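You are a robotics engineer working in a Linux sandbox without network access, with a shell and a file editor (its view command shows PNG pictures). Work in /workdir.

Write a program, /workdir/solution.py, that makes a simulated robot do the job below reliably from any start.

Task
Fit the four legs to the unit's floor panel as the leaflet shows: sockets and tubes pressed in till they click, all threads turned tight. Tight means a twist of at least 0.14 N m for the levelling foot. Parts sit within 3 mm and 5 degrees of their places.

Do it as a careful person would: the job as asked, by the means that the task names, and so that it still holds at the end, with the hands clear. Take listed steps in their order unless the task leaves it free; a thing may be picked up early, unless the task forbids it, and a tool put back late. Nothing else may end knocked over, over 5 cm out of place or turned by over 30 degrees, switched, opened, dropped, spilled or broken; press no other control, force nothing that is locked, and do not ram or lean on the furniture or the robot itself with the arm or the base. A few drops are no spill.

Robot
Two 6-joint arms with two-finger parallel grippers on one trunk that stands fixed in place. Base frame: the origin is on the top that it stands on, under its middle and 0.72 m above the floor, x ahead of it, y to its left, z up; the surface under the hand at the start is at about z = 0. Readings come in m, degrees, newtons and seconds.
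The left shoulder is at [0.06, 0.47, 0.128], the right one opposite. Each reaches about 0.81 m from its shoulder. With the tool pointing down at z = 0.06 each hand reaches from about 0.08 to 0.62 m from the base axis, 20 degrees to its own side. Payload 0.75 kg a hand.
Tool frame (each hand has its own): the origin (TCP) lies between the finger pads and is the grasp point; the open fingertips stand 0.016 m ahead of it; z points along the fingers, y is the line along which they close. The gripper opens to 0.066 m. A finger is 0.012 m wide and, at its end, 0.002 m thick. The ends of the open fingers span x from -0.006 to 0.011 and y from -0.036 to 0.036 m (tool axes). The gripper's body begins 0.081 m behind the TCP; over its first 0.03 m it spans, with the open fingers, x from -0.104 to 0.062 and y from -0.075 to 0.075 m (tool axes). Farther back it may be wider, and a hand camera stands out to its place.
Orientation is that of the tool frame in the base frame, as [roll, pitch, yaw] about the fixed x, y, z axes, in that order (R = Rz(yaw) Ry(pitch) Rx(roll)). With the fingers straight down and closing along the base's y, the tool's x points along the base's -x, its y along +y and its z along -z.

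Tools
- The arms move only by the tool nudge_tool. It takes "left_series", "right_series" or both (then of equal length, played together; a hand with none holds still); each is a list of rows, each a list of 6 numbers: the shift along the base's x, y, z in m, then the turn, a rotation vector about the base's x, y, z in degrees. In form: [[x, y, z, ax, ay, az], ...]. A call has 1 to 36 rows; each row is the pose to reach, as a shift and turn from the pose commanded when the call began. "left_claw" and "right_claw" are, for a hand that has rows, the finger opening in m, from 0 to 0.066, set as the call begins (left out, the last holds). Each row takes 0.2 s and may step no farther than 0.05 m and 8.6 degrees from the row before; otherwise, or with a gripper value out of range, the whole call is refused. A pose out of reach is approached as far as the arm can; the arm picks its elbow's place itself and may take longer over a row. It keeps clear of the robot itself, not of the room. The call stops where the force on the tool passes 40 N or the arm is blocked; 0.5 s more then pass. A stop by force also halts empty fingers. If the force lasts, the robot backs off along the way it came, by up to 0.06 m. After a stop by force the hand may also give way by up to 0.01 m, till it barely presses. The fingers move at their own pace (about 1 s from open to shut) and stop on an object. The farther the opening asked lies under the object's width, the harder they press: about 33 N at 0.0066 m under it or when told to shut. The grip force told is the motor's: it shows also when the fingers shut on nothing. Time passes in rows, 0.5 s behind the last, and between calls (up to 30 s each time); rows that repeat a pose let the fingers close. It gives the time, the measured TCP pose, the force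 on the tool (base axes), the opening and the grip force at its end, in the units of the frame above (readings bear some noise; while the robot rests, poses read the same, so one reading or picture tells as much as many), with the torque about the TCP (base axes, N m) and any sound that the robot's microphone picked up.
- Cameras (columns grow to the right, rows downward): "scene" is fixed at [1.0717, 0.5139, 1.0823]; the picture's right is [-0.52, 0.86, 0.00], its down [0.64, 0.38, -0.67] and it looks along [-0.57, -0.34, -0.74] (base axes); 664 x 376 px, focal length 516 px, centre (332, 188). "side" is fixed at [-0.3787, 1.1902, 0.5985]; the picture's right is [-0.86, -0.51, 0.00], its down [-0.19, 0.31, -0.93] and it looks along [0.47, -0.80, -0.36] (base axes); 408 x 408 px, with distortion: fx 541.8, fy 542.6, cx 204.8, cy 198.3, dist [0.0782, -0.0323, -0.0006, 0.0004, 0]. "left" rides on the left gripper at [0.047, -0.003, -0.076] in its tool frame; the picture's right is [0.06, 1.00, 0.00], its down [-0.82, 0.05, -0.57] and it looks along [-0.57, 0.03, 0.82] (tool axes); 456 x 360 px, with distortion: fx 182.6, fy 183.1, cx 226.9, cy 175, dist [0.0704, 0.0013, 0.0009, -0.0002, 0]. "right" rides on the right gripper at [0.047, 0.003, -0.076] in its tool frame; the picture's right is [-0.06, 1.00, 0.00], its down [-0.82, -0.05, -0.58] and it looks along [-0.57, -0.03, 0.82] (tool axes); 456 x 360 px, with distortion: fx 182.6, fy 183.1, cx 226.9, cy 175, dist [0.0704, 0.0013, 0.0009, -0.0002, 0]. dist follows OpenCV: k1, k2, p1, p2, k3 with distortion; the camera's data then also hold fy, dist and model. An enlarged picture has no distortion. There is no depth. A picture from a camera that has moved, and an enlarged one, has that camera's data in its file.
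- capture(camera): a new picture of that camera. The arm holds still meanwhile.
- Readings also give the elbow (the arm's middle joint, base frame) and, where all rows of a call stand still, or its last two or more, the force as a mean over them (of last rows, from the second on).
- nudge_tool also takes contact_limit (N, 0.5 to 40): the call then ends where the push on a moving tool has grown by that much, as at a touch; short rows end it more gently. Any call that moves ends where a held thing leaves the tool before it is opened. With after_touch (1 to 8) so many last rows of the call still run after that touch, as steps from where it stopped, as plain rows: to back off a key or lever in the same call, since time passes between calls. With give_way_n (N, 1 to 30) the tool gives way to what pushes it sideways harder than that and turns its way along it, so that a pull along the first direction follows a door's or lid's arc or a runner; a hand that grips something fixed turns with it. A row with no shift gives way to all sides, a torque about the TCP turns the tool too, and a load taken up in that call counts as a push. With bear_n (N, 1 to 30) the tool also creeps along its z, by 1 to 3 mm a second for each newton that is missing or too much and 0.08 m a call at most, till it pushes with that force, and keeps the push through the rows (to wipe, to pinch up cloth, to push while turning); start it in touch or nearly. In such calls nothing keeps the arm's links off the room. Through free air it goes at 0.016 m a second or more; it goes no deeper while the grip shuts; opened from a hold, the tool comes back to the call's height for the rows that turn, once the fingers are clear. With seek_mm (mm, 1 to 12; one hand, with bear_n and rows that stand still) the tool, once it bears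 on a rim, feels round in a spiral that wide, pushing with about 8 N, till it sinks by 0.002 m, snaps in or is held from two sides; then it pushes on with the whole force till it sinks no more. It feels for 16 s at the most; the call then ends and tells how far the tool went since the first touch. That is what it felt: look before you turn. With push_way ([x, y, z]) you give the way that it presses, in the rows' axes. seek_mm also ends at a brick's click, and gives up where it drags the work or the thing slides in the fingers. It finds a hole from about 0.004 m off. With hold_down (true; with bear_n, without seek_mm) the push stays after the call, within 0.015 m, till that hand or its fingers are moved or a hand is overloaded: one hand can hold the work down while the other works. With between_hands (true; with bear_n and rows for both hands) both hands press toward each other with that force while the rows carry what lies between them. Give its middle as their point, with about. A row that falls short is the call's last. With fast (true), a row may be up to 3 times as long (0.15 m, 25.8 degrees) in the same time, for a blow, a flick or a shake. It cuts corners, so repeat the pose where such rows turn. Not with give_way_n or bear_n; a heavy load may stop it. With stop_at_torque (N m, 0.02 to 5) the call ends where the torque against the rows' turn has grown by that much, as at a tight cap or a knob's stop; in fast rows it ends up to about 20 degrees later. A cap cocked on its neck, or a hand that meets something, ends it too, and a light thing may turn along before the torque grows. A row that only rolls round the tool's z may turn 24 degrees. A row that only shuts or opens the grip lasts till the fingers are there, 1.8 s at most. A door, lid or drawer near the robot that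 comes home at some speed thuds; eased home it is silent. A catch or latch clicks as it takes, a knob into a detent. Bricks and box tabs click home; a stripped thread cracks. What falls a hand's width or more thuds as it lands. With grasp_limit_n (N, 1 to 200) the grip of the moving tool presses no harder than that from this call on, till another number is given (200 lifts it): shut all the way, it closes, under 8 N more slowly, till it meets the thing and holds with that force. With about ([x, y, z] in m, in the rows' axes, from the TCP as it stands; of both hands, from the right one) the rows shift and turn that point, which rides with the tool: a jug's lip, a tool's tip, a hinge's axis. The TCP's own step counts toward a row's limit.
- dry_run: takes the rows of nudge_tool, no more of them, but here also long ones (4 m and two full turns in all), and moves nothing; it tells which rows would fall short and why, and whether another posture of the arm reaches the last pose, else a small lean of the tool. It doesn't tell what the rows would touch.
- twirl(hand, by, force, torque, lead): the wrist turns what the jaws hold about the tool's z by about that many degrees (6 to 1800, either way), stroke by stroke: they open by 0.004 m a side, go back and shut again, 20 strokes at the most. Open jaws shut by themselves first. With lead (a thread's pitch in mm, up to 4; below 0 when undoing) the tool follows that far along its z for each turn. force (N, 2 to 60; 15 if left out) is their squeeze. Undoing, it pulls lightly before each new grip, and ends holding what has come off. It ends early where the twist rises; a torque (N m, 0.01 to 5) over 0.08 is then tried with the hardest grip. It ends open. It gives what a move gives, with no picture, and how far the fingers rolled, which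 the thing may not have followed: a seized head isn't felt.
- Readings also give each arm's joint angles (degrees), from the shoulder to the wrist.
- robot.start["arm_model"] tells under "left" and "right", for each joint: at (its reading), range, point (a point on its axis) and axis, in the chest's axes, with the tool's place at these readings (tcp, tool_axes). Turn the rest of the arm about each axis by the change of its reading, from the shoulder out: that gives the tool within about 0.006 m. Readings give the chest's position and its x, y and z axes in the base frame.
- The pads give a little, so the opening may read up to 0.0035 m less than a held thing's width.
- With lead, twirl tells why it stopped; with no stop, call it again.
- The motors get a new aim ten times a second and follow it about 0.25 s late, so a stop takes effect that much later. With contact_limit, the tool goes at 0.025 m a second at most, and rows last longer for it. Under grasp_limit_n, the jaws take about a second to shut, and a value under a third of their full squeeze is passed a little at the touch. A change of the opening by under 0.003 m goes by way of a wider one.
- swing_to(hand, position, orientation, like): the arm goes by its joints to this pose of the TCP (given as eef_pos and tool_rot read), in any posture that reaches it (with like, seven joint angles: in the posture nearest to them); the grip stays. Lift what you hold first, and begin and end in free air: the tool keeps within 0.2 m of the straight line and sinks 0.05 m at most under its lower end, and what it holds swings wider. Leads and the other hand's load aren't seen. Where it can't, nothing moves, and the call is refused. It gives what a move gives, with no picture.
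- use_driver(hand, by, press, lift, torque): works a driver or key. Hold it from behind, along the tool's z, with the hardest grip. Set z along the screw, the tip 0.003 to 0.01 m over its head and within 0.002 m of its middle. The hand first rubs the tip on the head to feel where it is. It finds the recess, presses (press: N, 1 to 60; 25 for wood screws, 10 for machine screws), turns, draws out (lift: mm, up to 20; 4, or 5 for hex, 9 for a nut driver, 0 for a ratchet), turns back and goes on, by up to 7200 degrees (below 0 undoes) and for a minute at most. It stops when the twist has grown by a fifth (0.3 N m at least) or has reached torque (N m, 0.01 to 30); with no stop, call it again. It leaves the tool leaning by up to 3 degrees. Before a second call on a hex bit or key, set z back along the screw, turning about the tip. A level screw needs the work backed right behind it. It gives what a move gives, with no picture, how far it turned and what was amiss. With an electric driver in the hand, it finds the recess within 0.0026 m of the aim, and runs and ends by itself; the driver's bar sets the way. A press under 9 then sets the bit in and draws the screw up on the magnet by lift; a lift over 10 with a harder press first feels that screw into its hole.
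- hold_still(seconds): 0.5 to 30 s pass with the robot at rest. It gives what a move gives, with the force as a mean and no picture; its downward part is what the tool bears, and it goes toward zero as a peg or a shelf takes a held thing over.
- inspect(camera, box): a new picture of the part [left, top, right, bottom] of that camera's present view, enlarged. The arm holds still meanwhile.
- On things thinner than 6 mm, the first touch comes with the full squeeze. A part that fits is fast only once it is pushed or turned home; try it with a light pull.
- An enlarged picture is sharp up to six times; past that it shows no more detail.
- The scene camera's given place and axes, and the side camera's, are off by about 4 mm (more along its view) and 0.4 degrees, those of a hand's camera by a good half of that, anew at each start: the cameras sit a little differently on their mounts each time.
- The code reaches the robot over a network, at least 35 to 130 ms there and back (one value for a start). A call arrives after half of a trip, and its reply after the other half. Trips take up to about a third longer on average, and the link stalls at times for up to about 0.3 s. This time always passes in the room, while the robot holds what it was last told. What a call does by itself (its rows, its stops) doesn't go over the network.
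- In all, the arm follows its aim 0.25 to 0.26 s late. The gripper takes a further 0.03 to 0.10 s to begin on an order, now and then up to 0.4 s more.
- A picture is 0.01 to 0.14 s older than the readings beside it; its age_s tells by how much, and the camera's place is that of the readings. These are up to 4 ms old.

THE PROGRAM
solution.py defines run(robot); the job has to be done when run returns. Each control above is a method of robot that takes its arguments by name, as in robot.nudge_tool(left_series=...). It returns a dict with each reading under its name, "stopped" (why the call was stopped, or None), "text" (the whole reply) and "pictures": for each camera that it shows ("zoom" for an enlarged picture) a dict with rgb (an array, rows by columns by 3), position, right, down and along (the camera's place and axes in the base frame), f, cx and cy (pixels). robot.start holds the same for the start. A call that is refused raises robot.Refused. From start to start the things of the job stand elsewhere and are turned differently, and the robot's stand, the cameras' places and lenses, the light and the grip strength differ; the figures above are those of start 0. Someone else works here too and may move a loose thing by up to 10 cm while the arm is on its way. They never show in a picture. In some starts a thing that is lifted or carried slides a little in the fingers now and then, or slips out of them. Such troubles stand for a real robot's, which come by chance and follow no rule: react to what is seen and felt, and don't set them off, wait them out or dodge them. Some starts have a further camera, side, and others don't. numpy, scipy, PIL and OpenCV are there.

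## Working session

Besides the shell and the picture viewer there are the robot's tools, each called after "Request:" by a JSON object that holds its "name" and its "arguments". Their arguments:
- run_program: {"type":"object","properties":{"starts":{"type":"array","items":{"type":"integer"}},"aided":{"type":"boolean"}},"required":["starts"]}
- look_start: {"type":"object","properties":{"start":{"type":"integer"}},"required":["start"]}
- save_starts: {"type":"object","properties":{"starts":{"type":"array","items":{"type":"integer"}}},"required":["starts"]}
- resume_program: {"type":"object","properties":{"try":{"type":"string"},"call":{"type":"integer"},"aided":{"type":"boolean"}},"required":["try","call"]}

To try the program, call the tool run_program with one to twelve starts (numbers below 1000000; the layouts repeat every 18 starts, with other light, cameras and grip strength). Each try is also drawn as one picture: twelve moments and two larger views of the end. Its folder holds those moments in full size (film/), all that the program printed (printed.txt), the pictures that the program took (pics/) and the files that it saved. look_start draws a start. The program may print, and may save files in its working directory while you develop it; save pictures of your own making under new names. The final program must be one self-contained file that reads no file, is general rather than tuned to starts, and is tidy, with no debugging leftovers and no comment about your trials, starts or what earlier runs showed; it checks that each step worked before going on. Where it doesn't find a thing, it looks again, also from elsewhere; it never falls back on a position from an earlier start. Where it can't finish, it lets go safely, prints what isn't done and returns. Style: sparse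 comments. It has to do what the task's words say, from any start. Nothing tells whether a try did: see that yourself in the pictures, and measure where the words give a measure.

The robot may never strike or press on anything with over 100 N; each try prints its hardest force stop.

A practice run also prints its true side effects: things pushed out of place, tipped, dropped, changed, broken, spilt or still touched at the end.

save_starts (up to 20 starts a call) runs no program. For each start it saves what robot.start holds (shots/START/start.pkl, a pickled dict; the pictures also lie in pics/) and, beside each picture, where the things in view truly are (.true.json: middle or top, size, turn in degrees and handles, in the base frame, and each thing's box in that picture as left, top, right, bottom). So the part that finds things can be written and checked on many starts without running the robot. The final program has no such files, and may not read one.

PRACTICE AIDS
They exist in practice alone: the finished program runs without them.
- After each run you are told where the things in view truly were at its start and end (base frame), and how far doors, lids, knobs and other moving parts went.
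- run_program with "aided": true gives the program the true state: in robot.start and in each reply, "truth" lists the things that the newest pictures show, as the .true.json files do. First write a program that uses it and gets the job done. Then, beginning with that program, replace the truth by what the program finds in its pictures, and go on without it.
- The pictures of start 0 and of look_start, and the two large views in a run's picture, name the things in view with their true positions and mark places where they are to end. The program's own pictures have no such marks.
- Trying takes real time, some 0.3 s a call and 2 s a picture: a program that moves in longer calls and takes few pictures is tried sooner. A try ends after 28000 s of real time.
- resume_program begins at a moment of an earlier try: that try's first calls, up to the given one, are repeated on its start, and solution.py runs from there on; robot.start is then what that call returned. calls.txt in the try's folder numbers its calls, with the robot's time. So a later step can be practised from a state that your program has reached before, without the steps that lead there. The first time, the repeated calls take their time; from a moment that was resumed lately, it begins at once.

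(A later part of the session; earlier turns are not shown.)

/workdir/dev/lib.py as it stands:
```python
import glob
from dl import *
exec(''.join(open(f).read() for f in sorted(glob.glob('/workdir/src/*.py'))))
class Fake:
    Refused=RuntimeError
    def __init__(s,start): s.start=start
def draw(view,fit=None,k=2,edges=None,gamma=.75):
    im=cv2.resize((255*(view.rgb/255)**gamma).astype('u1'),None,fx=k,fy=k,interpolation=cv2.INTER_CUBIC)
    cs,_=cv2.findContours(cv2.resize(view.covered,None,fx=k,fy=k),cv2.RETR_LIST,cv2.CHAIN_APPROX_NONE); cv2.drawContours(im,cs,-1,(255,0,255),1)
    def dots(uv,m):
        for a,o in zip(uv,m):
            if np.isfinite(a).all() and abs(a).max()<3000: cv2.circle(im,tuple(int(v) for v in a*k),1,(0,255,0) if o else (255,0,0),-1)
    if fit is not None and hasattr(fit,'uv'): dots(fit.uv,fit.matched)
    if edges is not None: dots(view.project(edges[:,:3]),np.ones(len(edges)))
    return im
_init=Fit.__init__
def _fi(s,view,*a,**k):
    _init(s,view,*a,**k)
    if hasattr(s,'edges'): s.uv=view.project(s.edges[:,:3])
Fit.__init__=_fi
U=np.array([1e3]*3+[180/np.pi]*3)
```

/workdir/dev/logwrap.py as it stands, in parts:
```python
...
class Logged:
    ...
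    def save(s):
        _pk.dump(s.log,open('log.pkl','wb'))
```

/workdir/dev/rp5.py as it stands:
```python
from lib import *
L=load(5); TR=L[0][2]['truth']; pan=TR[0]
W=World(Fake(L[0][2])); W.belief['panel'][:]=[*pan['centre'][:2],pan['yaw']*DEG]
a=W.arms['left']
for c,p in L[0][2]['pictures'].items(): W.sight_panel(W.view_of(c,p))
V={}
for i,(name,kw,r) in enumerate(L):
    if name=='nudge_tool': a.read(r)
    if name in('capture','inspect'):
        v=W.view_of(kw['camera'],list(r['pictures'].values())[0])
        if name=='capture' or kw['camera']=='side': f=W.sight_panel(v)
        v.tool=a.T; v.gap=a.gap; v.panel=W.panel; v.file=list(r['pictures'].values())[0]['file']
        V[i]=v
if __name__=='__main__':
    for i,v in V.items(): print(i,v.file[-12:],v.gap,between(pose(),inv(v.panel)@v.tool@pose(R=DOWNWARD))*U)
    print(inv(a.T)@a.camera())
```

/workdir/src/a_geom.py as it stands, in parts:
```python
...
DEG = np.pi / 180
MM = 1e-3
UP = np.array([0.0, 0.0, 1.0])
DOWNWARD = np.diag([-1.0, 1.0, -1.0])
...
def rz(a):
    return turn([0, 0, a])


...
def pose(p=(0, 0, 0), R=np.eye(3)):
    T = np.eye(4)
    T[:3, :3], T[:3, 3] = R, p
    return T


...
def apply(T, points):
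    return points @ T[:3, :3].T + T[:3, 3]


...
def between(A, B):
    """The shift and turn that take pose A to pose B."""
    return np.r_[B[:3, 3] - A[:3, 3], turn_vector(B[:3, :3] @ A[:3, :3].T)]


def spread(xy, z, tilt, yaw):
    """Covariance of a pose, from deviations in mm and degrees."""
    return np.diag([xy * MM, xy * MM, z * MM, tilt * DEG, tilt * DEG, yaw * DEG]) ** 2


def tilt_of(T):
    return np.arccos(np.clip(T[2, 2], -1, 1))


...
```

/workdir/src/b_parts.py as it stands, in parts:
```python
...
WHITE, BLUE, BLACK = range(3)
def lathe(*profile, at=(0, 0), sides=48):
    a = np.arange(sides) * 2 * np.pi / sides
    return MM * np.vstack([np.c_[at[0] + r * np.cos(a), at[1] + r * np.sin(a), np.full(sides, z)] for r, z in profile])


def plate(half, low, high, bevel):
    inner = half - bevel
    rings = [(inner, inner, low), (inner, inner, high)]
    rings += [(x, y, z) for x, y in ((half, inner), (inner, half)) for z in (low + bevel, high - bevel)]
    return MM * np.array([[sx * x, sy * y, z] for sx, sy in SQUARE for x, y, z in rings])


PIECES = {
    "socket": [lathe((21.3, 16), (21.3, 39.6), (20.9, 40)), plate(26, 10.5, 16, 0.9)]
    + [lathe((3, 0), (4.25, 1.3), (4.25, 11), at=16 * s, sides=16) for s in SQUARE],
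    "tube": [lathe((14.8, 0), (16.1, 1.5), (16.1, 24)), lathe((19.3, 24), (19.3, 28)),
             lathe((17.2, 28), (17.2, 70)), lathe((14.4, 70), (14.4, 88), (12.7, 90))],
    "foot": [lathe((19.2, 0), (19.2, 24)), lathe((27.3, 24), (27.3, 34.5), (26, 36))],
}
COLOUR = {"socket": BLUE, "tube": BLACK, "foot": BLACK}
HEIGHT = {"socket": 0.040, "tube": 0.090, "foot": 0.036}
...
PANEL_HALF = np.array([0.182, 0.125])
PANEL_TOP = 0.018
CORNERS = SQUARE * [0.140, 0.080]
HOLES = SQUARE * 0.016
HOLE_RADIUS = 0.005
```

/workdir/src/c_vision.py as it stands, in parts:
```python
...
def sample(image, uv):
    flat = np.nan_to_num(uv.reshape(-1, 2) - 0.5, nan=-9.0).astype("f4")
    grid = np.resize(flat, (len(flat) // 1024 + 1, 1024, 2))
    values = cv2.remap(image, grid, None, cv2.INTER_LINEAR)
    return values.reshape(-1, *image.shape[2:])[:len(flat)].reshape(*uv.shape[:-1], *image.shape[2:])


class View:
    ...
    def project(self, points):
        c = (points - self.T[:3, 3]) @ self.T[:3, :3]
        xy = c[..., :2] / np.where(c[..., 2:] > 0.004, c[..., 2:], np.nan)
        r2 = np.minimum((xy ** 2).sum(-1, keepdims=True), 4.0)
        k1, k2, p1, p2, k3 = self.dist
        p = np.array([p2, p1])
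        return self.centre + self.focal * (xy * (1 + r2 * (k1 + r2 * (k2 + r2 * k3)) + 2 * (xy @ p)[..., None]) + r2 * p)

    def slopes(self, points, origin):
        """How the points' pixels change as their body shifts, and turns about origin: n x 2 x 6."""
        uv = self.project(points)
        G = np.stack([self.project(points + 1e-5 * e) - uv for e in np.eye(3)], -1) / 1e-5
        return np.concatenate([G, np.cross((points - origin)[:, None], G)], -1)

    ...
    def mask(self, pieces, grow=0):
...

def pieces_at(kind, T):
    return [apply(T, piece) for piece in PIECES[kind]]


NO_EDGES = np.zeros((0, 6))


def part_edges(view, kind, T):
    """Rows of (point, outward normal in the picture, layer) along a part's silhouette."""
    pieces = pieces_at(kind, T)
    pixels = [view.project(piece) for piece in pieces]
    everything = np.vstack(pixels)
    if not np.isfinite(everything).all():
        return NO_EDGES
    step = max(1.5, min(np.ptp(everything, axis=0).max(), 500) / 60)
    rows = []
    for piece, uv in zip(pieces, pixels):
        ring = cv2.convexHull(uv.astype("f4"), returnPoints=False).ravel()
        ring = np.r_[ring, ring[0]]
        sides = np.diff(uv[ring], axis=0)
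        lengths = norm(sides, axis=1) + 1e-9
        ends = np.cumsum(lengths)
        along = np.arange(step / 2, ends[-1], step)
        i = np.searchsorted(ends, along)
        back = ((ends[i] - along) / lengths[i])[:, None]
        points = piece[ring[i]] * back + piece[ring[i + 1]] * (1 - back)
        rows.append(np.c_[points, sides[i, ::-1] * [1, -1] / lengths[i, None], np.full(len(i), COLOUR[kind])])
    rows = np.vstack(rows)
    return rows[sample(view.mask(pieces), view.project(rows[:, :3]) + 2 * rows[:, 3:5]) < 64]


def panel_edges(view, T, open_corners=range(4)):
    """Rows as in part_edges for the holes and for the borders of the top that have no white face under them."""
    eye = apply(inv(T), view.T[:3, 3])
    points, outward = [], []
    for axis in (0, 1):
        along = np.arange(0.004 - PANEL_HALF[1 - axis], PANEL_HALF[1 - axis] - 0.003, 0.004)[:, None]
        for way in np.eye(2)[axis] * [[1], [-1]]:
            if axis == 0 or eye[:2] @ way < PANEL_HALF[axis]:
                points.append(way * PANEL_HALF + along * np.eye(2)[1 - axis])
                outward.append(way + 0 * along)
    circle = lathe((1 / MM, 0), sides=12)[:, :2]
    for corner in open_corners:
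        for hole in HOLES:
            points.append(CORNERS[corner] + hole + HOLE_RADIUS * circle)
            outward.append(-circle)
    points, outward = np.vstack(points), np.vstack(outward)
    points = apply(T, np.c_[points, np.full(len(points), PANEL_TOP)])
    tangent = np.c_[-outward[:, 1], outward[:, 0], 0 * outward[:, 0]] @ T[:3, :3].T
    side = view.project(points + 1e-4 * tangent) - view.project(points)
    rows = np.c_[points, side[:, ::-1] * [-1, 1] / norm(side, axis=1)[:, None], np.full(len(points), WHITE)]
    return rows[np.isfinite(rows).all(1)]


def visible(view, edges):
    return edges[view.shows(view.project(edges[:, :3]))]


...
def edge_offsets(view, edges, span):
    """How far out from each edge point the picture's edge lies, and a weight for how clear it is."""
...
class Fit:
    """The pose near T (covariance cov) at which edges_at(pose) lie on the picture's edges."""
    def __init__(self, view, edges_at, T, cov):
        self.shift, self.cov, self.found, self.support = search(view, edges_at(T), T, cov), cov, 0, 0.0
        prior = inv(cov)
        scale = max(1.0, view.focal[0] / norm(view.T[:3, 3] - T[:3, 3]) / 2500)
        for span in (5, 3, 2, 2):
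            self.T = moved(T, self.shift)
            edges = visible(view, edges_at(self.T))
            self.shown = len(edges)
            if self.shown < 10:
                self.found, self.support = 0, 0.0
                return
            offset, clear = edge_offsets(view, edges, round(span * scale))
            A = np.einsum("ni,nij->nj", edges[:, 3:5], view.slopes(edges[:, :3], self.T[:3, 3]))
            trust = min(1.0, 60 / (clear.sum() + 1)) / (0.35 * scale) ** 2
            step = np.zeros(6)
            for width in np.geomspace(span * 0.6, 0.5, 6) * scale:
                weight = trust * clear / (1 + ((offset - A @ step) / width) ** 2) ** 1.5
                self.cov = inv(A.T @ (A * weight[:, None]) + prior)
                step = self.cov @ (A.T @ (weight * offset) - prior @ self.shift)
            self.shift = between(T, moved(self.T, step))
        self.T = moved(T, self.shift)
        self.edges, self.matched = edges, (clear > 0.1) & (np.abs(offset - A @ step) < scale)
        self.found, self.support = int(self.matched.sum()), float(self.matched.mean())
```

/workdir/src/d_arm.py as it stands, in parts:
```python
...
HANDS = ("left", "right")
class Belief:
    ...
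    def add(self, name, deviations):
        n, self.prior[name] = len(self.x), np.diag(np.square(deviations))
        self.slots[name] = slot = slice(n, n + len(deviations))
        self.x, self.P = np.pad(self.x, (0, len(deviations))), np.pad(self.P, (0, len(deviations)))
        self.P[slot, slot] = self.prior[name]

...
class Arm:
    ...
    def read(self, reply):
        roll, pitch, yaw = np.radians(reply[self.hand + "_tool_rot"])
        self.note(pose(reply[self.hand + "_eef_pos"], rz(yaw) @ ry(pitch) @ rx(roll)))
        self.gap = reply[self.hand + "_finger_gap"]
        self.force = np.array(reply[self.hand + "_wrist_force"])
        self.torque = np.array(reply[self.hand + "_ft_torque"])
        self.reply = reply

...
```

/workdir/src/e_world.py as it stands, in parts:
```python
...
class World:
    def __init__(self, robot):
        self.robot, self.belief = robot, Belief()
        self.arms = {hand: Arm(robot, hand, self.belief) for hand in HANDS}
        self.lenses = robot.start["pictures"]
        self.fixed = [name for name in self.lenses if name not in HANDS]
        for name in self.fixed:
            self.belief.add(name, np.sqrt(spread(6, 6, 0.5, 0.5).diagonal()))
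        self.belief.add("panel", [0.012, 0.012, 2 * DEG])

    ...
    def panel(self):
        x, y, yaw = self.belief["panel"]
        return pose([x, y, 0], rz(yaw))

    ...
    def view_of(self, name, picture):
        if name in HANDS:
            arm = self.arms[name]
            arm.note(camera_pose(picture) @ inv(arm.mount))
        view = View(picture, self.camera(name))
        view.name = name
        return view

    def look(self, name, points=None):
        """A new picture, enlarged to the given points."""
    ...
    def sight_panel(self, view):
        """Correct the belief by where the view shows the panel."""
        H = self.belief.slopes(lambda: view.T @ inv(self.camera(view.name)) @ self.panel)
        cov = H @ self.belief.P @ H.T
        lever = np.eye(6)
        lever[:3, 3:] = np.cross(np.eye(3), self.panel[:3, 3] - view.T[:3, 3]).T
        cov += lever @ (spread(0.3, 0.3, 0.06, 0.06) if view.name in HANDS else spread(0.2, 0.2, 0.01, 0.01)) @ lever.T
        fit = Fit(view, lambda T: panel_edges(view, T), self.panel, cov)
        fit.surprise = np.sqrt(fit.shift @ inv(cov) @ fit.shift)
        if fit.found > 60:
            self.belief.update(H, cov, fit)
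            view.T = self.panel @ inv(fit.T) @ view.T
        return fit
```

View /tmp/f.png

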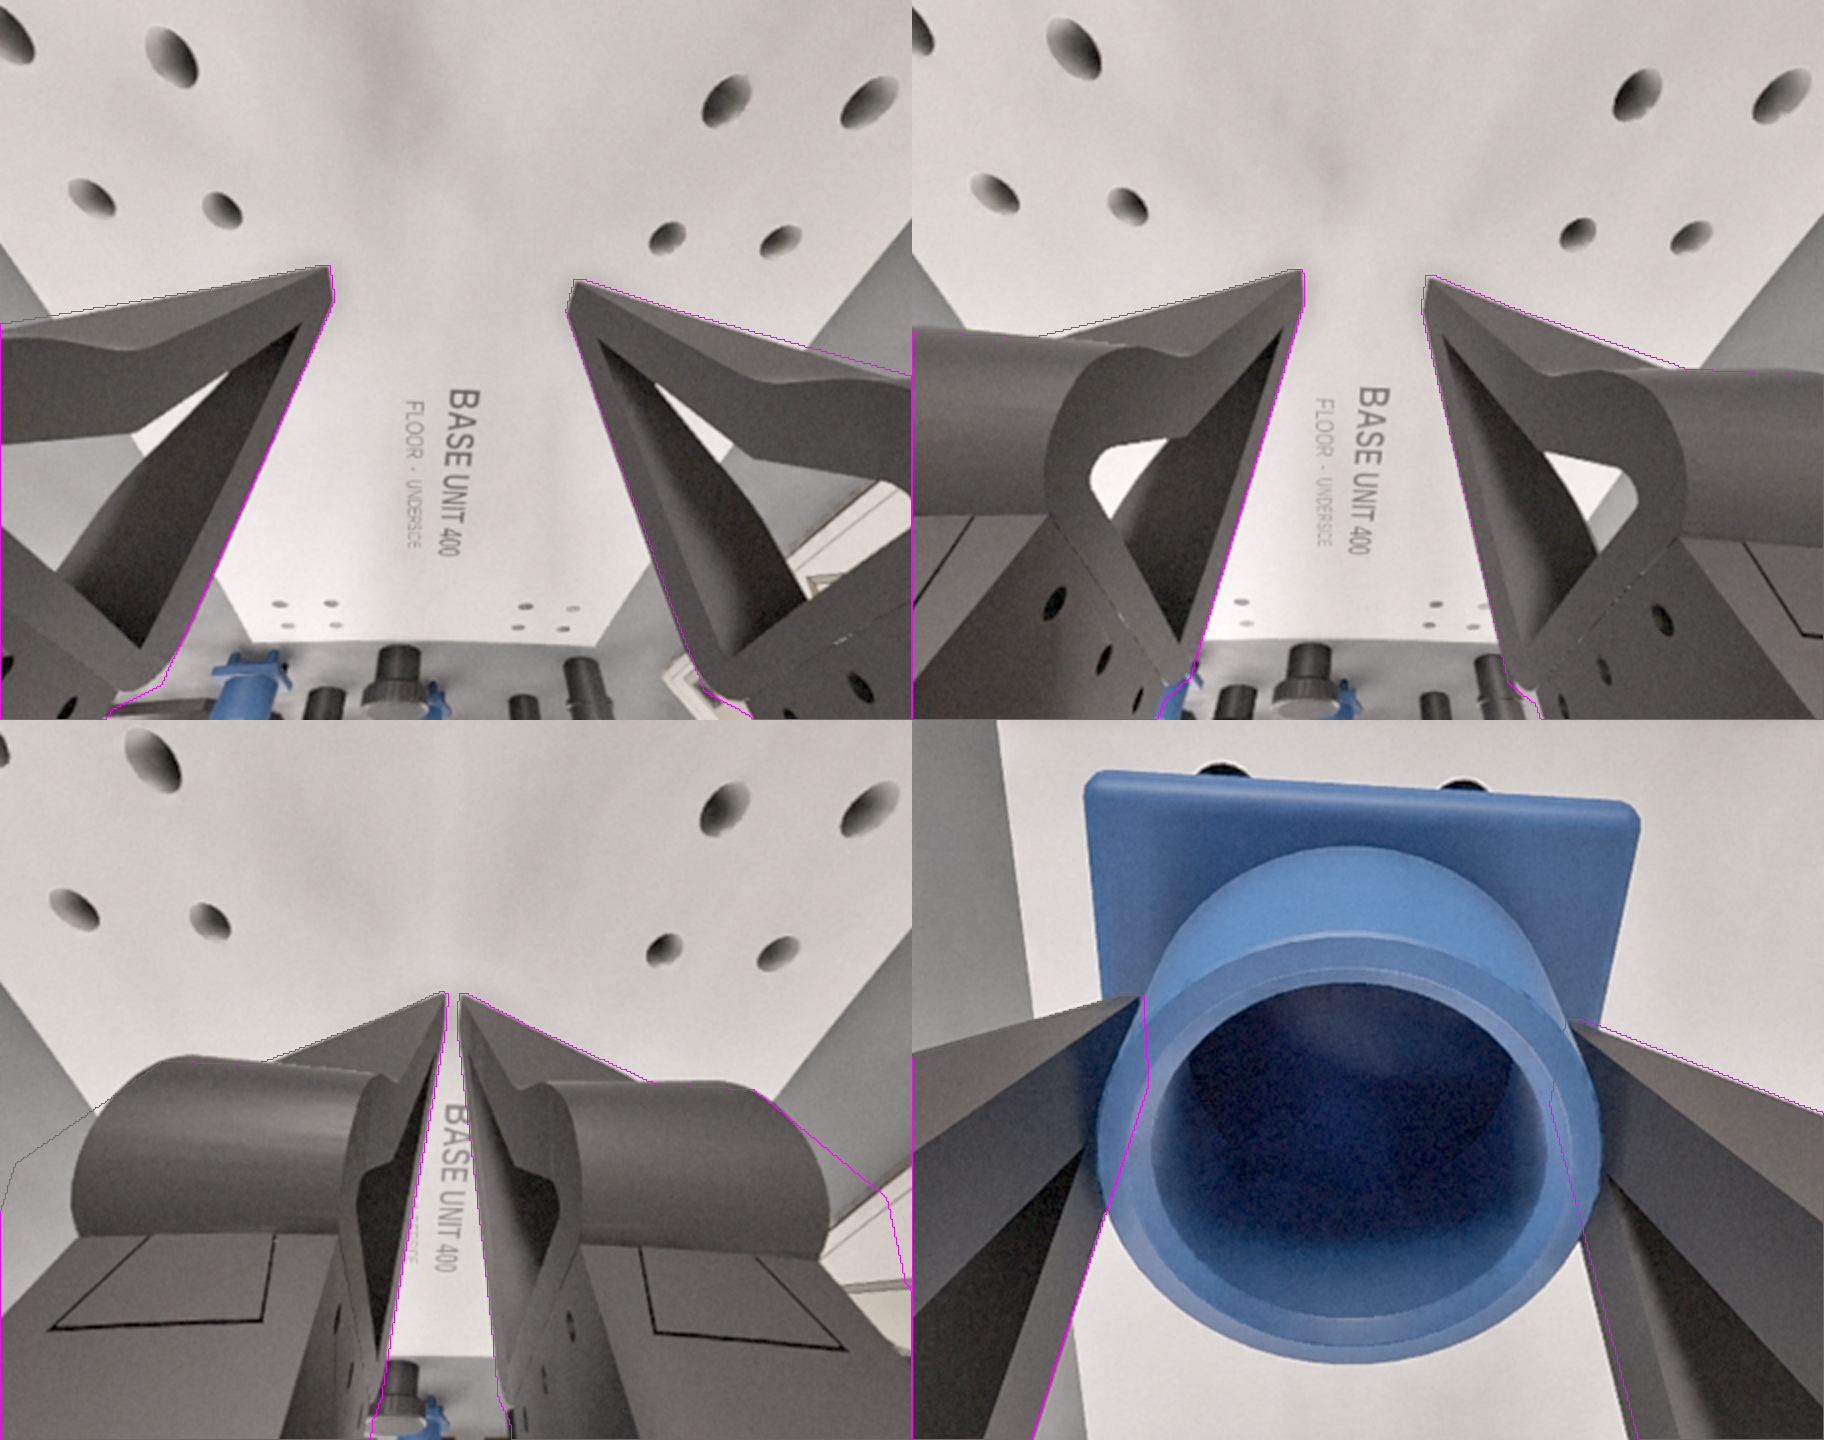

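```bash
cd /workdir/dev && cat > rings.py <<'E'
from rp5 import *
from scipy.optimize import least_squares
def circ(r,z,n=90): return lathe((r,z),sides=n)
def show(v,T,rings,k=3,gamma=.5):
    im=cv2.resize((255*(v.rgb/255)**gamma).astype('u1'),None,fx=k,fy=k,interpolation=cv2.INTER_CUBIC)
    for P in rings:
        for uv in v.project(apply(T,P)):
            if np.isfinite(uv).all(): cv2.circle(im,tuple(int(x) for x in uv*k),1,(255,255,0),-1)
    return im
def sq(h,z): 
    t=np.linspace(-h,h,25); o=0*t
    return MM*np.vstack([np.c_[t,o+h,o+z],np.c_[t,o-h,o+z],np.c_[o+h,t,o+z],np.c_[o-h,t,o+z]])
if __name__=='__main__':
    print([ (t['name'],t['size']) for t in TR[:4]])
    R=[circ(21,16),circ(21,40),circ(18,40),circ(16.3,38),sq(26,11),sq(25,16)]
    ims=[show(V[i],V[i].panel@pose([-.14,-.08,.008]),R,4) for i in(58,57)]
    Image.fromarray(np.hstack([ims[0][500:1100,500:1200],ims[1][250:850,550:1250]])).save('/tmp/f.png')
E
python3 rings.py
```

```text
[('unit floor panel', [0.364, 0.25, 0.018]), ('leg socket', [0.052, 0.052, 0.04]), ('leg tube', [0.039, 0.039, 0.09]), ('levelling foot', [0.055, 0.055, 0.036])]
```

View /tmp/f.png

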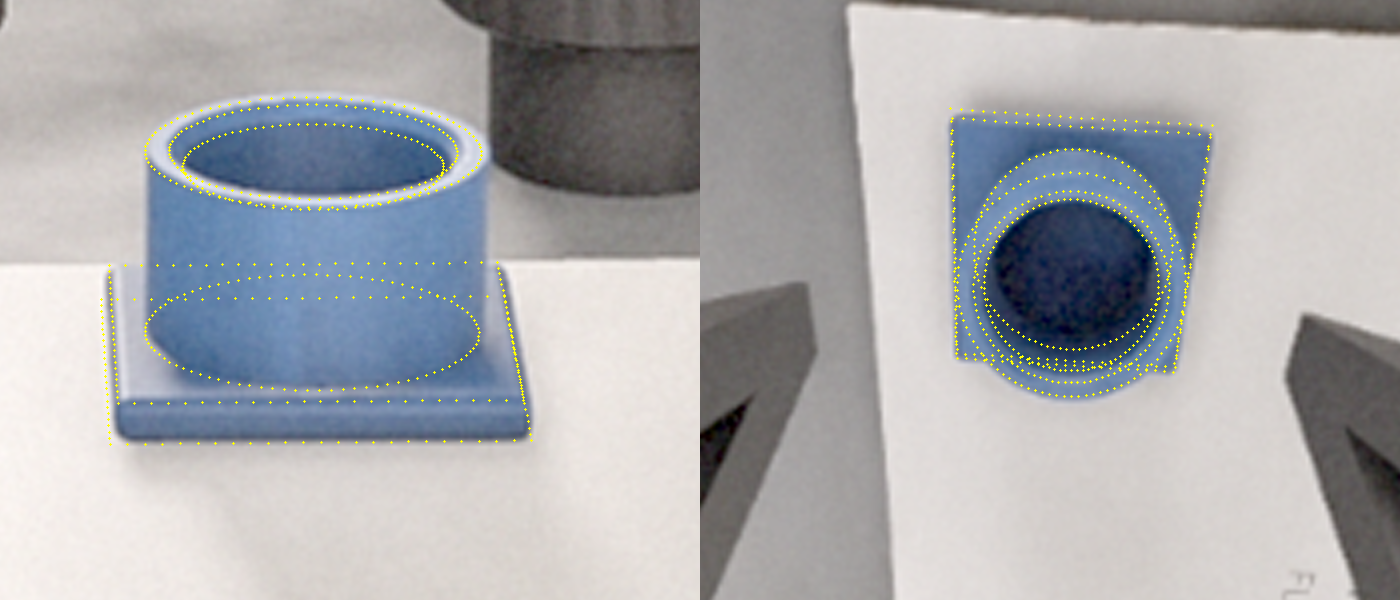

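```bash
cd /workdir && python3 - <<'E'
import re
p='src/a_geom.py'; s=open(p).read()
s=s.replace('''def tilt_of(T):''','''def spread_in(frame, shifts, turns, at):
    """Covariance of the pose at, which shifts (mm) and turns (degrees) along and round the frame's axes."""
    G = np.kron(np.eye(2), frame[:3, :3])
    G[:3, 3:] = np.cross(frame[:3, :3].T, at[:3, 3] - frame[:3, 3]).T
    G *= np.r_[np.multiply(shifts, MM), np.multiply(turns, DEG)]
    return G @ G.T


def tilt_of(T):''')
open(p,'w').write(s)

p='src/b_parts.py'; s=open(p).read()
s=s.replace('''COLOUR =''','''KINDS = tuple(PIECES)
BORE = {"socket": (16.4, 38.3), "tube": (10.5, 90), "foot": (14.6, 0)}
SEAT = {"socket": 0.008, "tube": 0.024, "foot": 0.094}
COLOUR =''')
s=s.rstrip()+'''

# A finger's cross sections: z, the two ends in x, the inner and outer face in y
FINGER = MM * np.array([[15.6, -2, 7.2, -0.2, 1.3], [-10, -11, 12.5, 2.6, 11.5], [-38, -21, 19, 5.6, 24],
                        [-46, -24, 25.5, 6.3, 26], [-56, -27, 23, 7, 30], [-60, -19, 19, 7, 30], [-75, -19, 15, 7, 30]])


def finger_pieces(T, gap):
    rings = [[[x, gap / 2 + y, z] for x in ends for y in (inner, outer)] for z, *ends, inner, outer in FINGER]
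    return [apply(T, np.vstack(pair) * [1, side, 1]) for pair in zip(rings, rings[1:]) for side in (1, -1)]


def pieces_at(kind, T):
    return [apply(T, piece) for piece in PIECES[kind]]


def seat(panel, corner, kind):
    return panel @ pose([*CORNERS[corner], SEAT[kind]])


'''
open(p,'w').write(s)

p='src/c_vision.py'; s=open(p).read()
s=s.replace('''def pieces_at(kind, T):
    return [apply(T, piece) for piece in PIECES[kind]]


''','')
s=s.replace('''def part_edges(view, kind, T):
    """Rows of (point, outward normal in the picture, layer) along a part's silhouette."""
    pieces = pieces_at(kind, T)
''','''def outline(view, pieces, layer):
    """Edges along a silhouette: rows of a point, the way in the picture in which the layer falls, and the layer."""
''').replace("np.full(len(i), COLOUR[kind])","np.full(len(i), layer)")
a=s.index('def panel_edges'); b=s.index('def visible')
s=s[:a]+'''def flat_edges(view, T, points, falling):
    """Edges in a level face of the body at T that is brighter than what lies in the falling direction."""
    points = apply(T, points)
    side = view.project(points + 1e-4 * np.cross(UP, falling) @ T[:3, :3].T) - view.project(points)
    side *= np.sign((view.T[:3, 3] - points) @ T[:3, 2])[:, None]
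    rows = np.c_[points, side[:, ::-1] * [-1, 1] / norm(side, axis=1)[:, None], np.full(len(points), WHITE)]
    return rows[np.isfinite(rows).all(1)]


def hole_edges(view, T, middle, radius, count):
    circle = lathe((1 / MM, 0), sides=count)
    return flat_edges(view, T, middle + radius * circle, -circle)


def part_edges(view, kind, T):
    edges = outline(view, pieces_at(kind, T), COLOUR[kind])
    radius, z = MM * np.array(BORE[kind])
    eye = apply(inv(T), view.T[:3, 3]) - UP * z
    if len(edges) and eye[2] * (1 if z else -1) > 0.5 * norm(eye):
        edges = np.vstack([edges, hole_edges(view, T, UP * z, radius, len(edges) // 3 + 1)])
    return edges


def panel_edges(view, T, open_corners):
    """The holes, and those borders of the top that have no white face under them."""
    eye = apply(inv(T), view.T[:3, 3])
    edges = [hole_edges(view, T, np.r_[CORNERS[corner] + hole, PANEL_TOP], HOLE_RADIUS, 12)
             for corner in open_corners for hole in HOLES]
    for axis in (0, 1):
        along = np.arange(0.004 - PANEL_HALF[1 - axis], PANEL_HALF[1 - axis] - 0.003, 0.004)[:, None]
        for way in np.eye(3)[axis] * [[1], [-1]]:
            if axis == 0 or eye @ way < PANEL_HALF[axis]:
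                edges.append(flat_edges(view, T, way * PANEL_HALF[axis] + along * np.eye(3)[1 - axis] + UP * PANEL_TOP, way))
    return np.vstack(edges)


def unit_edges(view, T, fitted):
    """The panel with the parts that are fitted at each corner."""
    edges = panel_edges(view, T, [corner for corner in range(4) if not fitted[corner]])
    for level, kind in enumerate(KINDS):
        for corner in np.flatnonzero(np.array(fitted) > level):
            pieces = pieces_at(kind, seat(T, corner, kind))[SHOWING[kind]]
            edges = edges[sample(view.mask(pieces, 2), view.project(edges[:, :3])) == 0]
            edges = np.vstack([edges, outline(view, pieces, COLOUR[kind])])
    return edges


'''+s[b:]
open(p,'w').write(s)
p='src/b_parts.py'; s=open(p).read()
s=s.replace('COLOUR =','SHOWING = {"socket": slice(2), "tube": slice(1, 4), "foot": slice(2)}\nCOLOUR =')
open(p,'w').write(s)

p='src/e_world.py'; s=open(p).read()
s=s.replace('''        self.belief.add("panel",''','''        self.fitted = [0] * 4
        self.belief.add("panel",''')
s=s.replace('''        view.name = name
''','''        view.name = name
        if name in HANDS:
            view.covered = view.mask(finger_pieces(arm.T, arm.gap), round(view.focal[0] / 120))
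''')
a=s.index("        lever = np.eye(6)"); b=s.index("        fit = Fit(")
s=s[:a]+'''        cov += spread_in(view.T, [0.3] * 3, [0.06 if view.name in HANDS else 0.01] * 3, self.panel)
'''+s[b:]
s=s.replace("panel_edges(view, T)","unit_edges(view, T, self.fitted)")
open(p,'w').write(s)
E
cd dev && sed -i 's/^    if name==.nudge_tool.: a.read(r)/    if name=="nudge_tool": a.read(r)\n    if i==53: W.fitted[2]=1/' rp5.py && cat > dims.py <<'E'
from rp5 import *
ims=[]
held=lambda i,h:V[i].tool@pose([0,0,h],DOWNWARD)
for i,kind,T,inh in [(32,'socket',pose([*TR[1]['centre'][:2],0],rz(TR[1]['yaw']*DEG)),0),(34,'socket',pose([*TR[1]['centre'][:2],0],rz(TR[1]['yaw']*DEG)),0),
   (37,'socket',held(37,.036),1),(38,'socket',held(38,.036),1),(41,'socket',held(41,.036),1),(53,'socket',held(53,.036),1),(57,'socket',seat(V[57].panel,2,'socket'),0),(58,'socket',seat(V[58].panel,2,'socket'),0),
   (61,'tube',pose([*TR[2]['centre'][:2],0]),0),(63,'tube',pose([*TR[2]['centre'][:2],0]),0),(63,'tube',held(63,.05),1),(66,'tube',held(66,.05),1),(69,'tube',held(69,.05),1),(81,'tube',held(81,.05),1),
   (89,'foot',pose([*TR[3]['centre'][:2],0]),0),(94,'foot',held(94,.034),1),(95,'foot',held(95,.034),1)]:
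    v=V[i]
    cov=spread_in(v.tool@pose([0,0,.008]),[2.5,.5,2.5],[1.5,5,3],T) if inh else spread(3,3,3,3)
    f=Fit(v,lambda T:part_edges(v,kind,T),T,cov)
    d=between(pose(),inv(T)@f.T)*U
    off,cl=edge_offsets(v,f.edges,3); sc=norm(f.edges[:,:3]-v.T[:3,3],axis=1)/v.focal[0]*1e3
    z=apply(inv(f.T),f.edges[:,:3])[:,2]*1e3; key=np.round(z/2)*2+1000*(f.edges[:,5]==WHITE)
    print(i,kind,d,f.found,round(f.support,2),{int(k):round(float(np.median((off*sc)[(key==k)&(cl>.1)])),2) for k in np.unique(key) if ((key==k)&(cl>.1)).sum()>7})
    if i in(32,38,57,61,66,69,89,95,81):
        im=draw(v,f,k=3,gamma=.55); c=f.uv.mean(0)*3; r=int(np.ptp(f.uv,axis=0).max()*1.7)
        ims.append(cv2.resize(cv2.getRectSubPix(im,(2*r,2*r),tuple(c)),(560,560),interpolation=cv2.INTER_AREA))
Image.fromarray(np.vstack([np.hstack(ims[k:k+3]) for k in(0,3,6)])).save('/tmp/f.png')
E
python3 dims.py
```

```text
32 socket [-1.544  1.064  1.435  1.693 -0.878 -0.01 ] 242 0.79 {12: 0.01, 16: -0.21, 40: 0.0, 1038: -0.21}
34 socket [-2.14   1.323  0.62   1.652  0.405  0.104] 244 0.89 {12: 0.02, 16: -0.36, 40: -0.0, 1038: -0.16}
37 socket [ 0.804  0.061 -0.049  0.77  -1.965  0.237] 188 0.85 {12: 0.03, 16: -0.26, 40: -0.03, 1038: -0.15}
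38 socket [ 0.766 -0.712  0.053 -0.602 -2.107  0.138] 169 0.76 {12: 0.0, 14: -0.52, 16: -0.21, 40: -0.01, 1038: -0.24}
41 socket [ 0.721 -0.639  0.113 -0.563 -2.1    0.149] 170 0.77 {12: 0.01, 14: -0.51, 16: -0.21, 40: -0.01, 1038: -0.2}
53 socket [-0.198 -0.306  3.413  0.711 -2.755  0.401] 185 0.89 {12: 0.02, 16: -0.37, 40: -0.01, 1038: -0.17}
57 socket [ 0.138 -0.217 -0.44  -1.216  0.427 -0.018] 221 0.92 {12: 0.04, 16: -0.24, 40: 0.16, 1038: -0.46}
58 socket [-3.715 -0.07  -1.663 -0.503 -0.758 -0.172] 156 0.71 {10: -0.01, 12: -0.09, 16: -0.07, 40: -0.03}
61 tube [ 2.529  0.566  1.944  0.113 -0.55  -0.052] 195 0.8 {2: 0.36, 24: -0.17, 28: -0.09, 70: -0.15, 88: -0.02, 1090: -0.16}
63 tube [ 2.563  0.353  0.233 -0.027 -0.686 -2.032] 184 0.84 {2: 0.09, 24: -0.93, 28: 0.05, 70: -0.04, 88: -0.08, 90: 0.01, 1090: -0.1}
63 tube [-0.074 -1.228 -0.778  0.098 -0.604  0.309] 186 0.84 {2: 0.13, 24: -0.96, 28: -0.05, 70: -0.02, 88: -0.06, 90: -0.0, 1090: -0.12}
66 tube [ 1.263 -0.488  0.216  0.138 -1.306  0.85 ] 106 0.75 {24: -0.12, 88: 0.02, 90: -0.08, 1090: -0.17}
69 tube [-3.138 -0.934  1.104 -0.177  0.792 -0.261] 96 0.69 {2: 0.21, 24: 0.29, 88: -0.22, 90: -0.01, 1090: -0.08}
81 tube [-8.315 -0.635  1.226  0.248 12.083 -4.125] 69 0.65 {2: 0.02, 24: 0.04, 88: 0.15, 90: 0.07}
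89 foot [2.138 2.023 0.746 1.901 0.812 1.562] 172 0.93 {24: -0.02, 34: -0.01}
94 foot [ 0.195 -0.539 -0.255 -0.167  0.546 -0.625] 132 0.99 {24: -0.0, 34: -0.04, 36: 0.03}
95 foot [-0.077 -0.493  0.189 -0.064  0.865 -1.106] 135 0.99 {24: -0.01, 34: -0.02, 36: 0.01}
```

View /tmp/f.png

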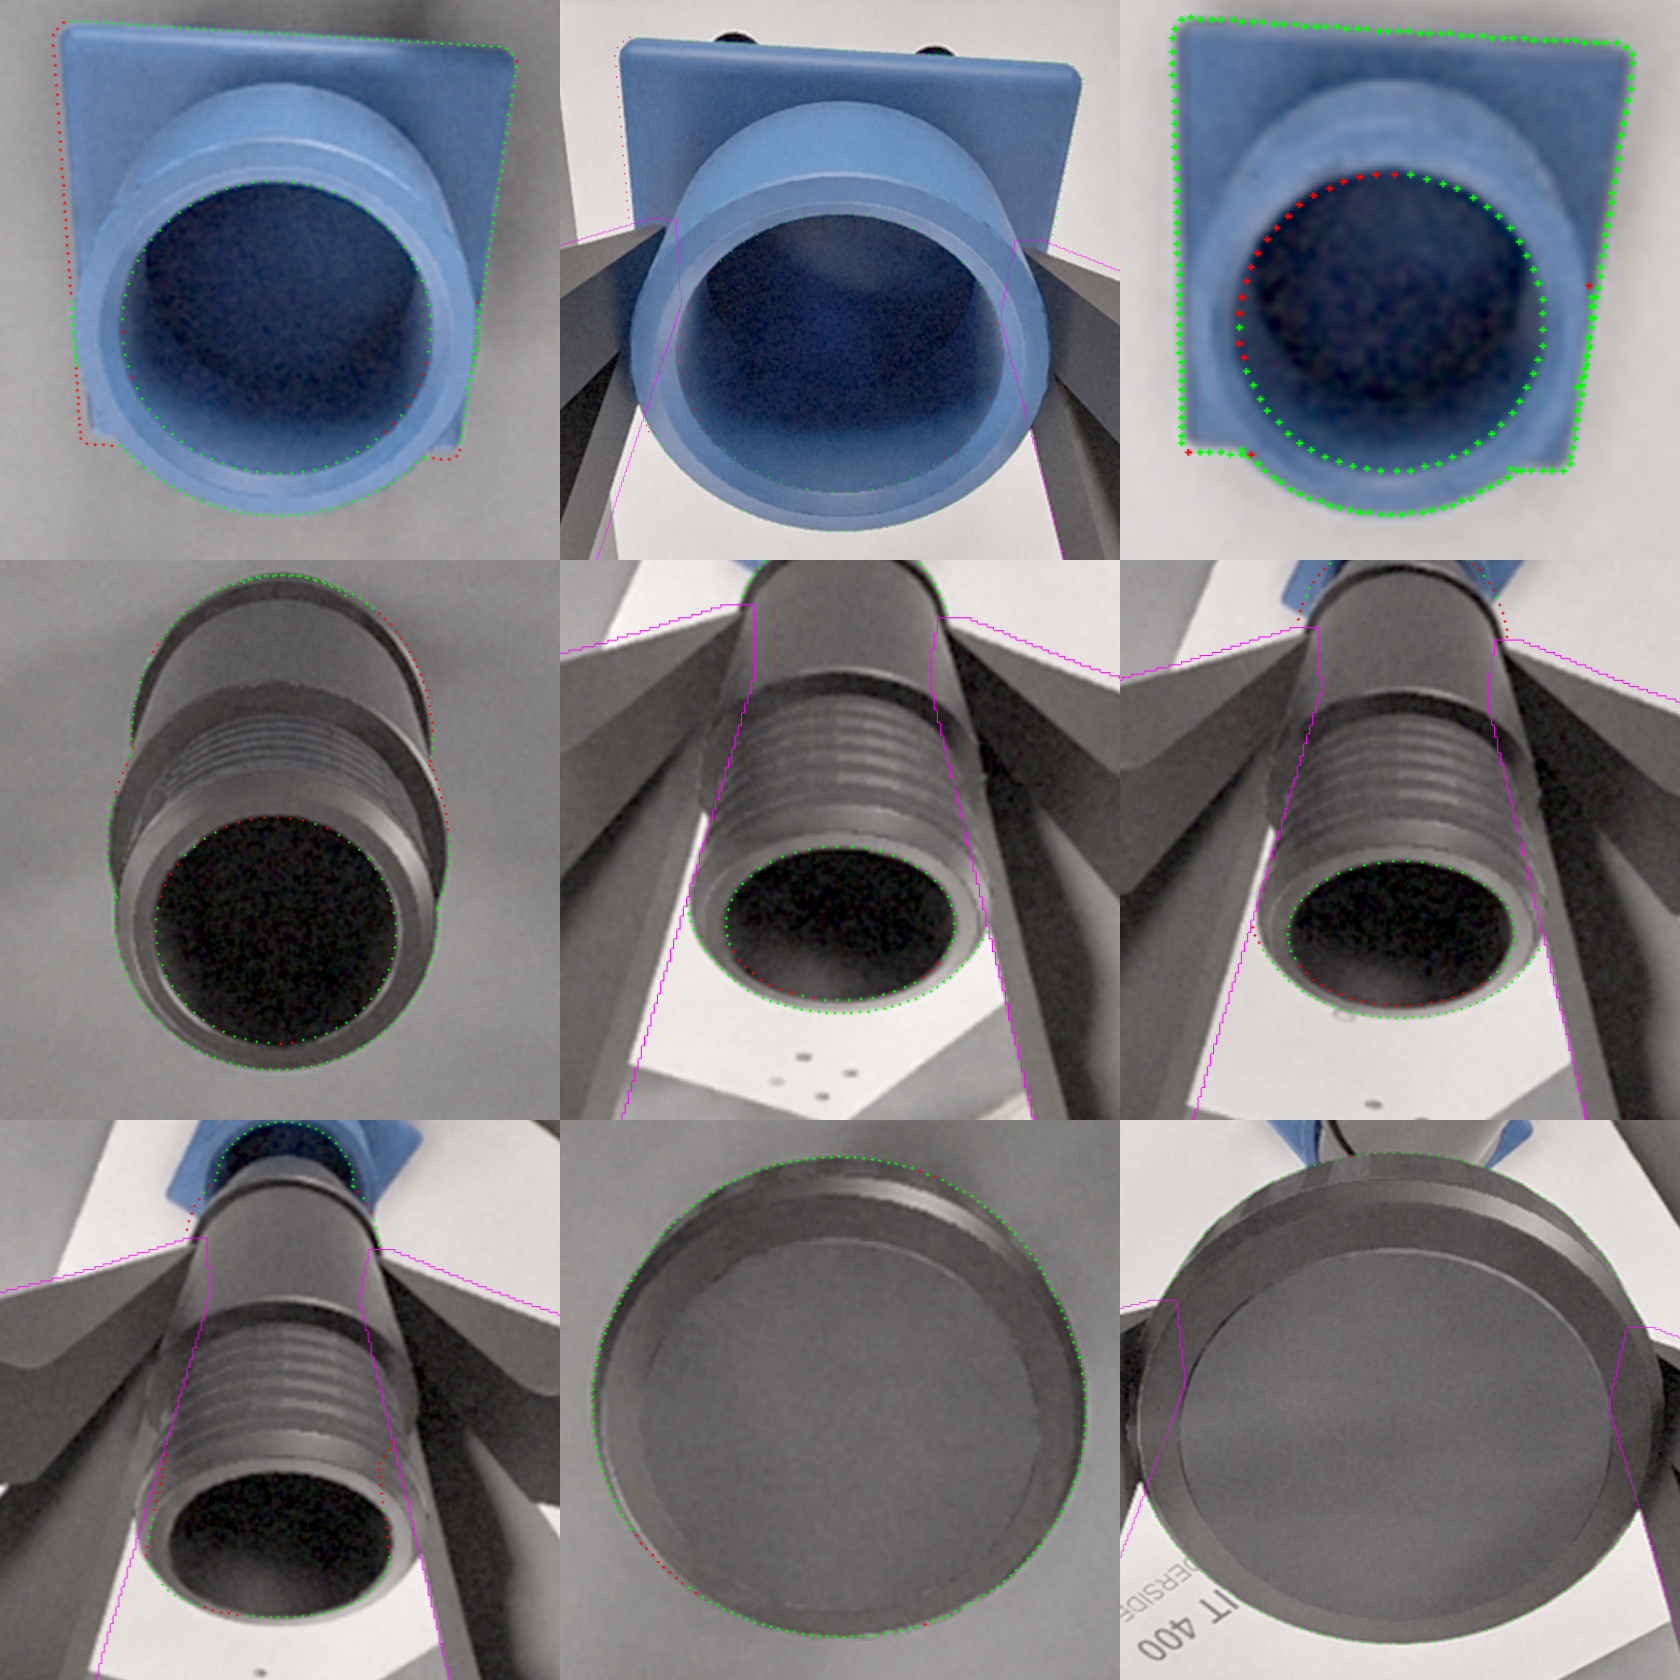

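```bash
cd /workdir/dev && cat > dims2.py <<'E'
from rp5 import *
import lib
held=lambda i,h:V[i].tool@pose([0,0,h],DOWNWARD)
tab=lambda k:pose([*TR[k]['centre'][:2],0],rz(TR[k]['yaw']*DEG))
def sock(p):
    PIECES['socket']=[lathe((p[0],16),(p[0],39.6),(p[0]-.4,40)),plate(p[1],10,p[2],1.0)]+PIECES['socket'][2:]; BORE['socket']=(p[3],p[4])
def tube(p):
    PIECES['tube']=[lathe((14.8,0),(p[0],1.5),(p[0],24)),lathe((p[1],p[2]),(p[1],28)),lathe((p[3],28),(p[3],p[4])),lathe((p[5],70),(p[5],88),(p[6],90))]; BORE['tube']=(p[7],p[8])
def opt(kind,setp,p0,sd,cases):
    p=np.array(p0,float); sd=np.array(sd,float)
    for it in range(6):
        setp(p); Hs=np.diag(1/sd**2); g=(np.array(p0)-p)/sd**2; out=[]
        for v,T,cov in cases:
            f=Fit(v,lambda T:part_edges(v,kind,T),T,cov); e=f.edges
            off,cl=edge_offsets(v,e,6); obs=v.project(e[:,:3])+off[:,None]*e[:,3:5]
            def res():
                m=part_edges(v,kind,f.T); uv=v.project(m[:,:3])
                j=(norm(obs[:,None]-uv,axis=2)+1e3*(e[:,None,5]!=m[:,5])+30*(1-e[:,3:5]@m[:,3:5].T)).argmin(1)
                return ((obs-uv[j])*m[j,3:5]).sum(1)
            r=res(); B=[]
            for k in range(len(p)):
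                q=p.copy(); q[k]+=.15; setp(q); r1=res(); q[k]-=.3; setp(q); B.append(-(r1-res())/.3)
            setp(p); B=np.clip(np.array(B).T,-12,12)
            A=np.einsum('ni,nij->nj',e[:,3:5],v.slopes(e[:,:3],f.T[:3,3]))
            w=cl/(1+(r/(3 if it<3 else 1))**2)**1.5*2
            AA=inv(A.T@(A*w[:,None])+inv(cov)); AB=A.T@(B*w[:,None])
            Hs+=B.T@(B*w[:,None])-AB.T@AA@AB; g+=B.T@(w*r)-AB.T@AA@(A.T@(w*r)-inv(cov)@f.shift)
            out.append((between(pose(),inv(T)@f.T)*U,round(f.support,2)))
        p+=inv(Hs)@g; print(p)
    print(np.sqrt(inv(Hs).diagonal()))
    for o in out: print(o)
H=lambda i,h:(V[i],held(i,h),spread_in(V[i].tool@pose([0,0,.008]),[1,.5,1],[1,1.5,3],held(i,h)))
opt('socket',sock,[21.1,26,16,16.2,38.3],[.3,.3,1,1,1],[(V[i],tab(1),spread(3,.4,.1,2)) for i in(31,32,34)]+[H(i,.036) for i in(38,41)]+[(V[57],seat(V[57].panel,2,'socket'),spread(1,.3,.1,1)),(V[58],seat(V[58].panel,2,'socket'),spread(1.5,1,.1,1))])
opt('tube',tube,[16.1,19.3,24,17.1,70,14.4,12.7,10.4,90],[.3,.5,.5,.2,1,.5,1,1,1],[(V[i],tab(2),spread(3,.4,.1,2)) for i in(60,61,63)])
E
python3 dims2.py
```

```text
[21.334 25.73  15.896 16.745 38.195]
[21.425 25.734 15.641 16.858 38.166]
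[21.466 25.763 15.612 16.882 38.181]
[21.481 25.777 15.577 16.887 38.19 ]
[21.487 25.789 15.546 16.892 38.185]
[21.488 25.793 15.535 16.894 38.182]
[0.036 0.038 0.104 0.028 0.066]
(array([-2.193,  0.63 ,  0.271, -0.028,  0.004,  0.04 ]), 0.96)
(array([-2.103,  0.628,  0.484, -0.007,  0.032,  0.187]), 0.98)
(array([-1.885,  0.817,  0.102, -0.013, -0.01 ,  0.176]), 1.0)
(array([ 0.24 , -0.293, -0.344,  0.161, -0.478,  0.239]), 1.0)
(array([ 0.205, -0.238, -0.267,  0.182, -0.506,  0.252]), 1.0)
(array([ 0.029,  0.083,  0.04 , -0.045,  0.035,  0.035]), 0.99)
(array([-1.602, -0.048, -0.21 , -0.115, -0.102, -0.033]), 0.55)
[16.146 19.09  24.394 17.191 70.478 14.577 12.751 10.938 90.037]
[16.166 19.029 24.541 17.128 70.863 14.589 12.586 10.991 90.127]
[16.206 19.079 25.147 17.159 70.756 14.625 12.566 11.031 90.261]
[16.202 19.073 25.041 17.185 70.652 14.588 12.581 10.962 89.919]
[16.195 19.067 24.954 17.199 70.595 14.583 12.663 10.923 89.747]
[16.203 19.06  24.398 17.22  70.537 14.586 12.707 10.914 89.694]
[0.07  0.046 0.387 0.05  0.271 0.041 0.158 0.033 0.108]
(array([-1.913,  1.938, -0.233,  0.049,  0.005, -0.083]), 0.95)
(array([-1.814,  1.86 ,  0.146,  0.06 , -0.02 ,  0.39 ]), 0.89)
(array([-1.85 ,  1.75 , -0.188,  0.044,  0.072,  0.494]), 0.92)
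```

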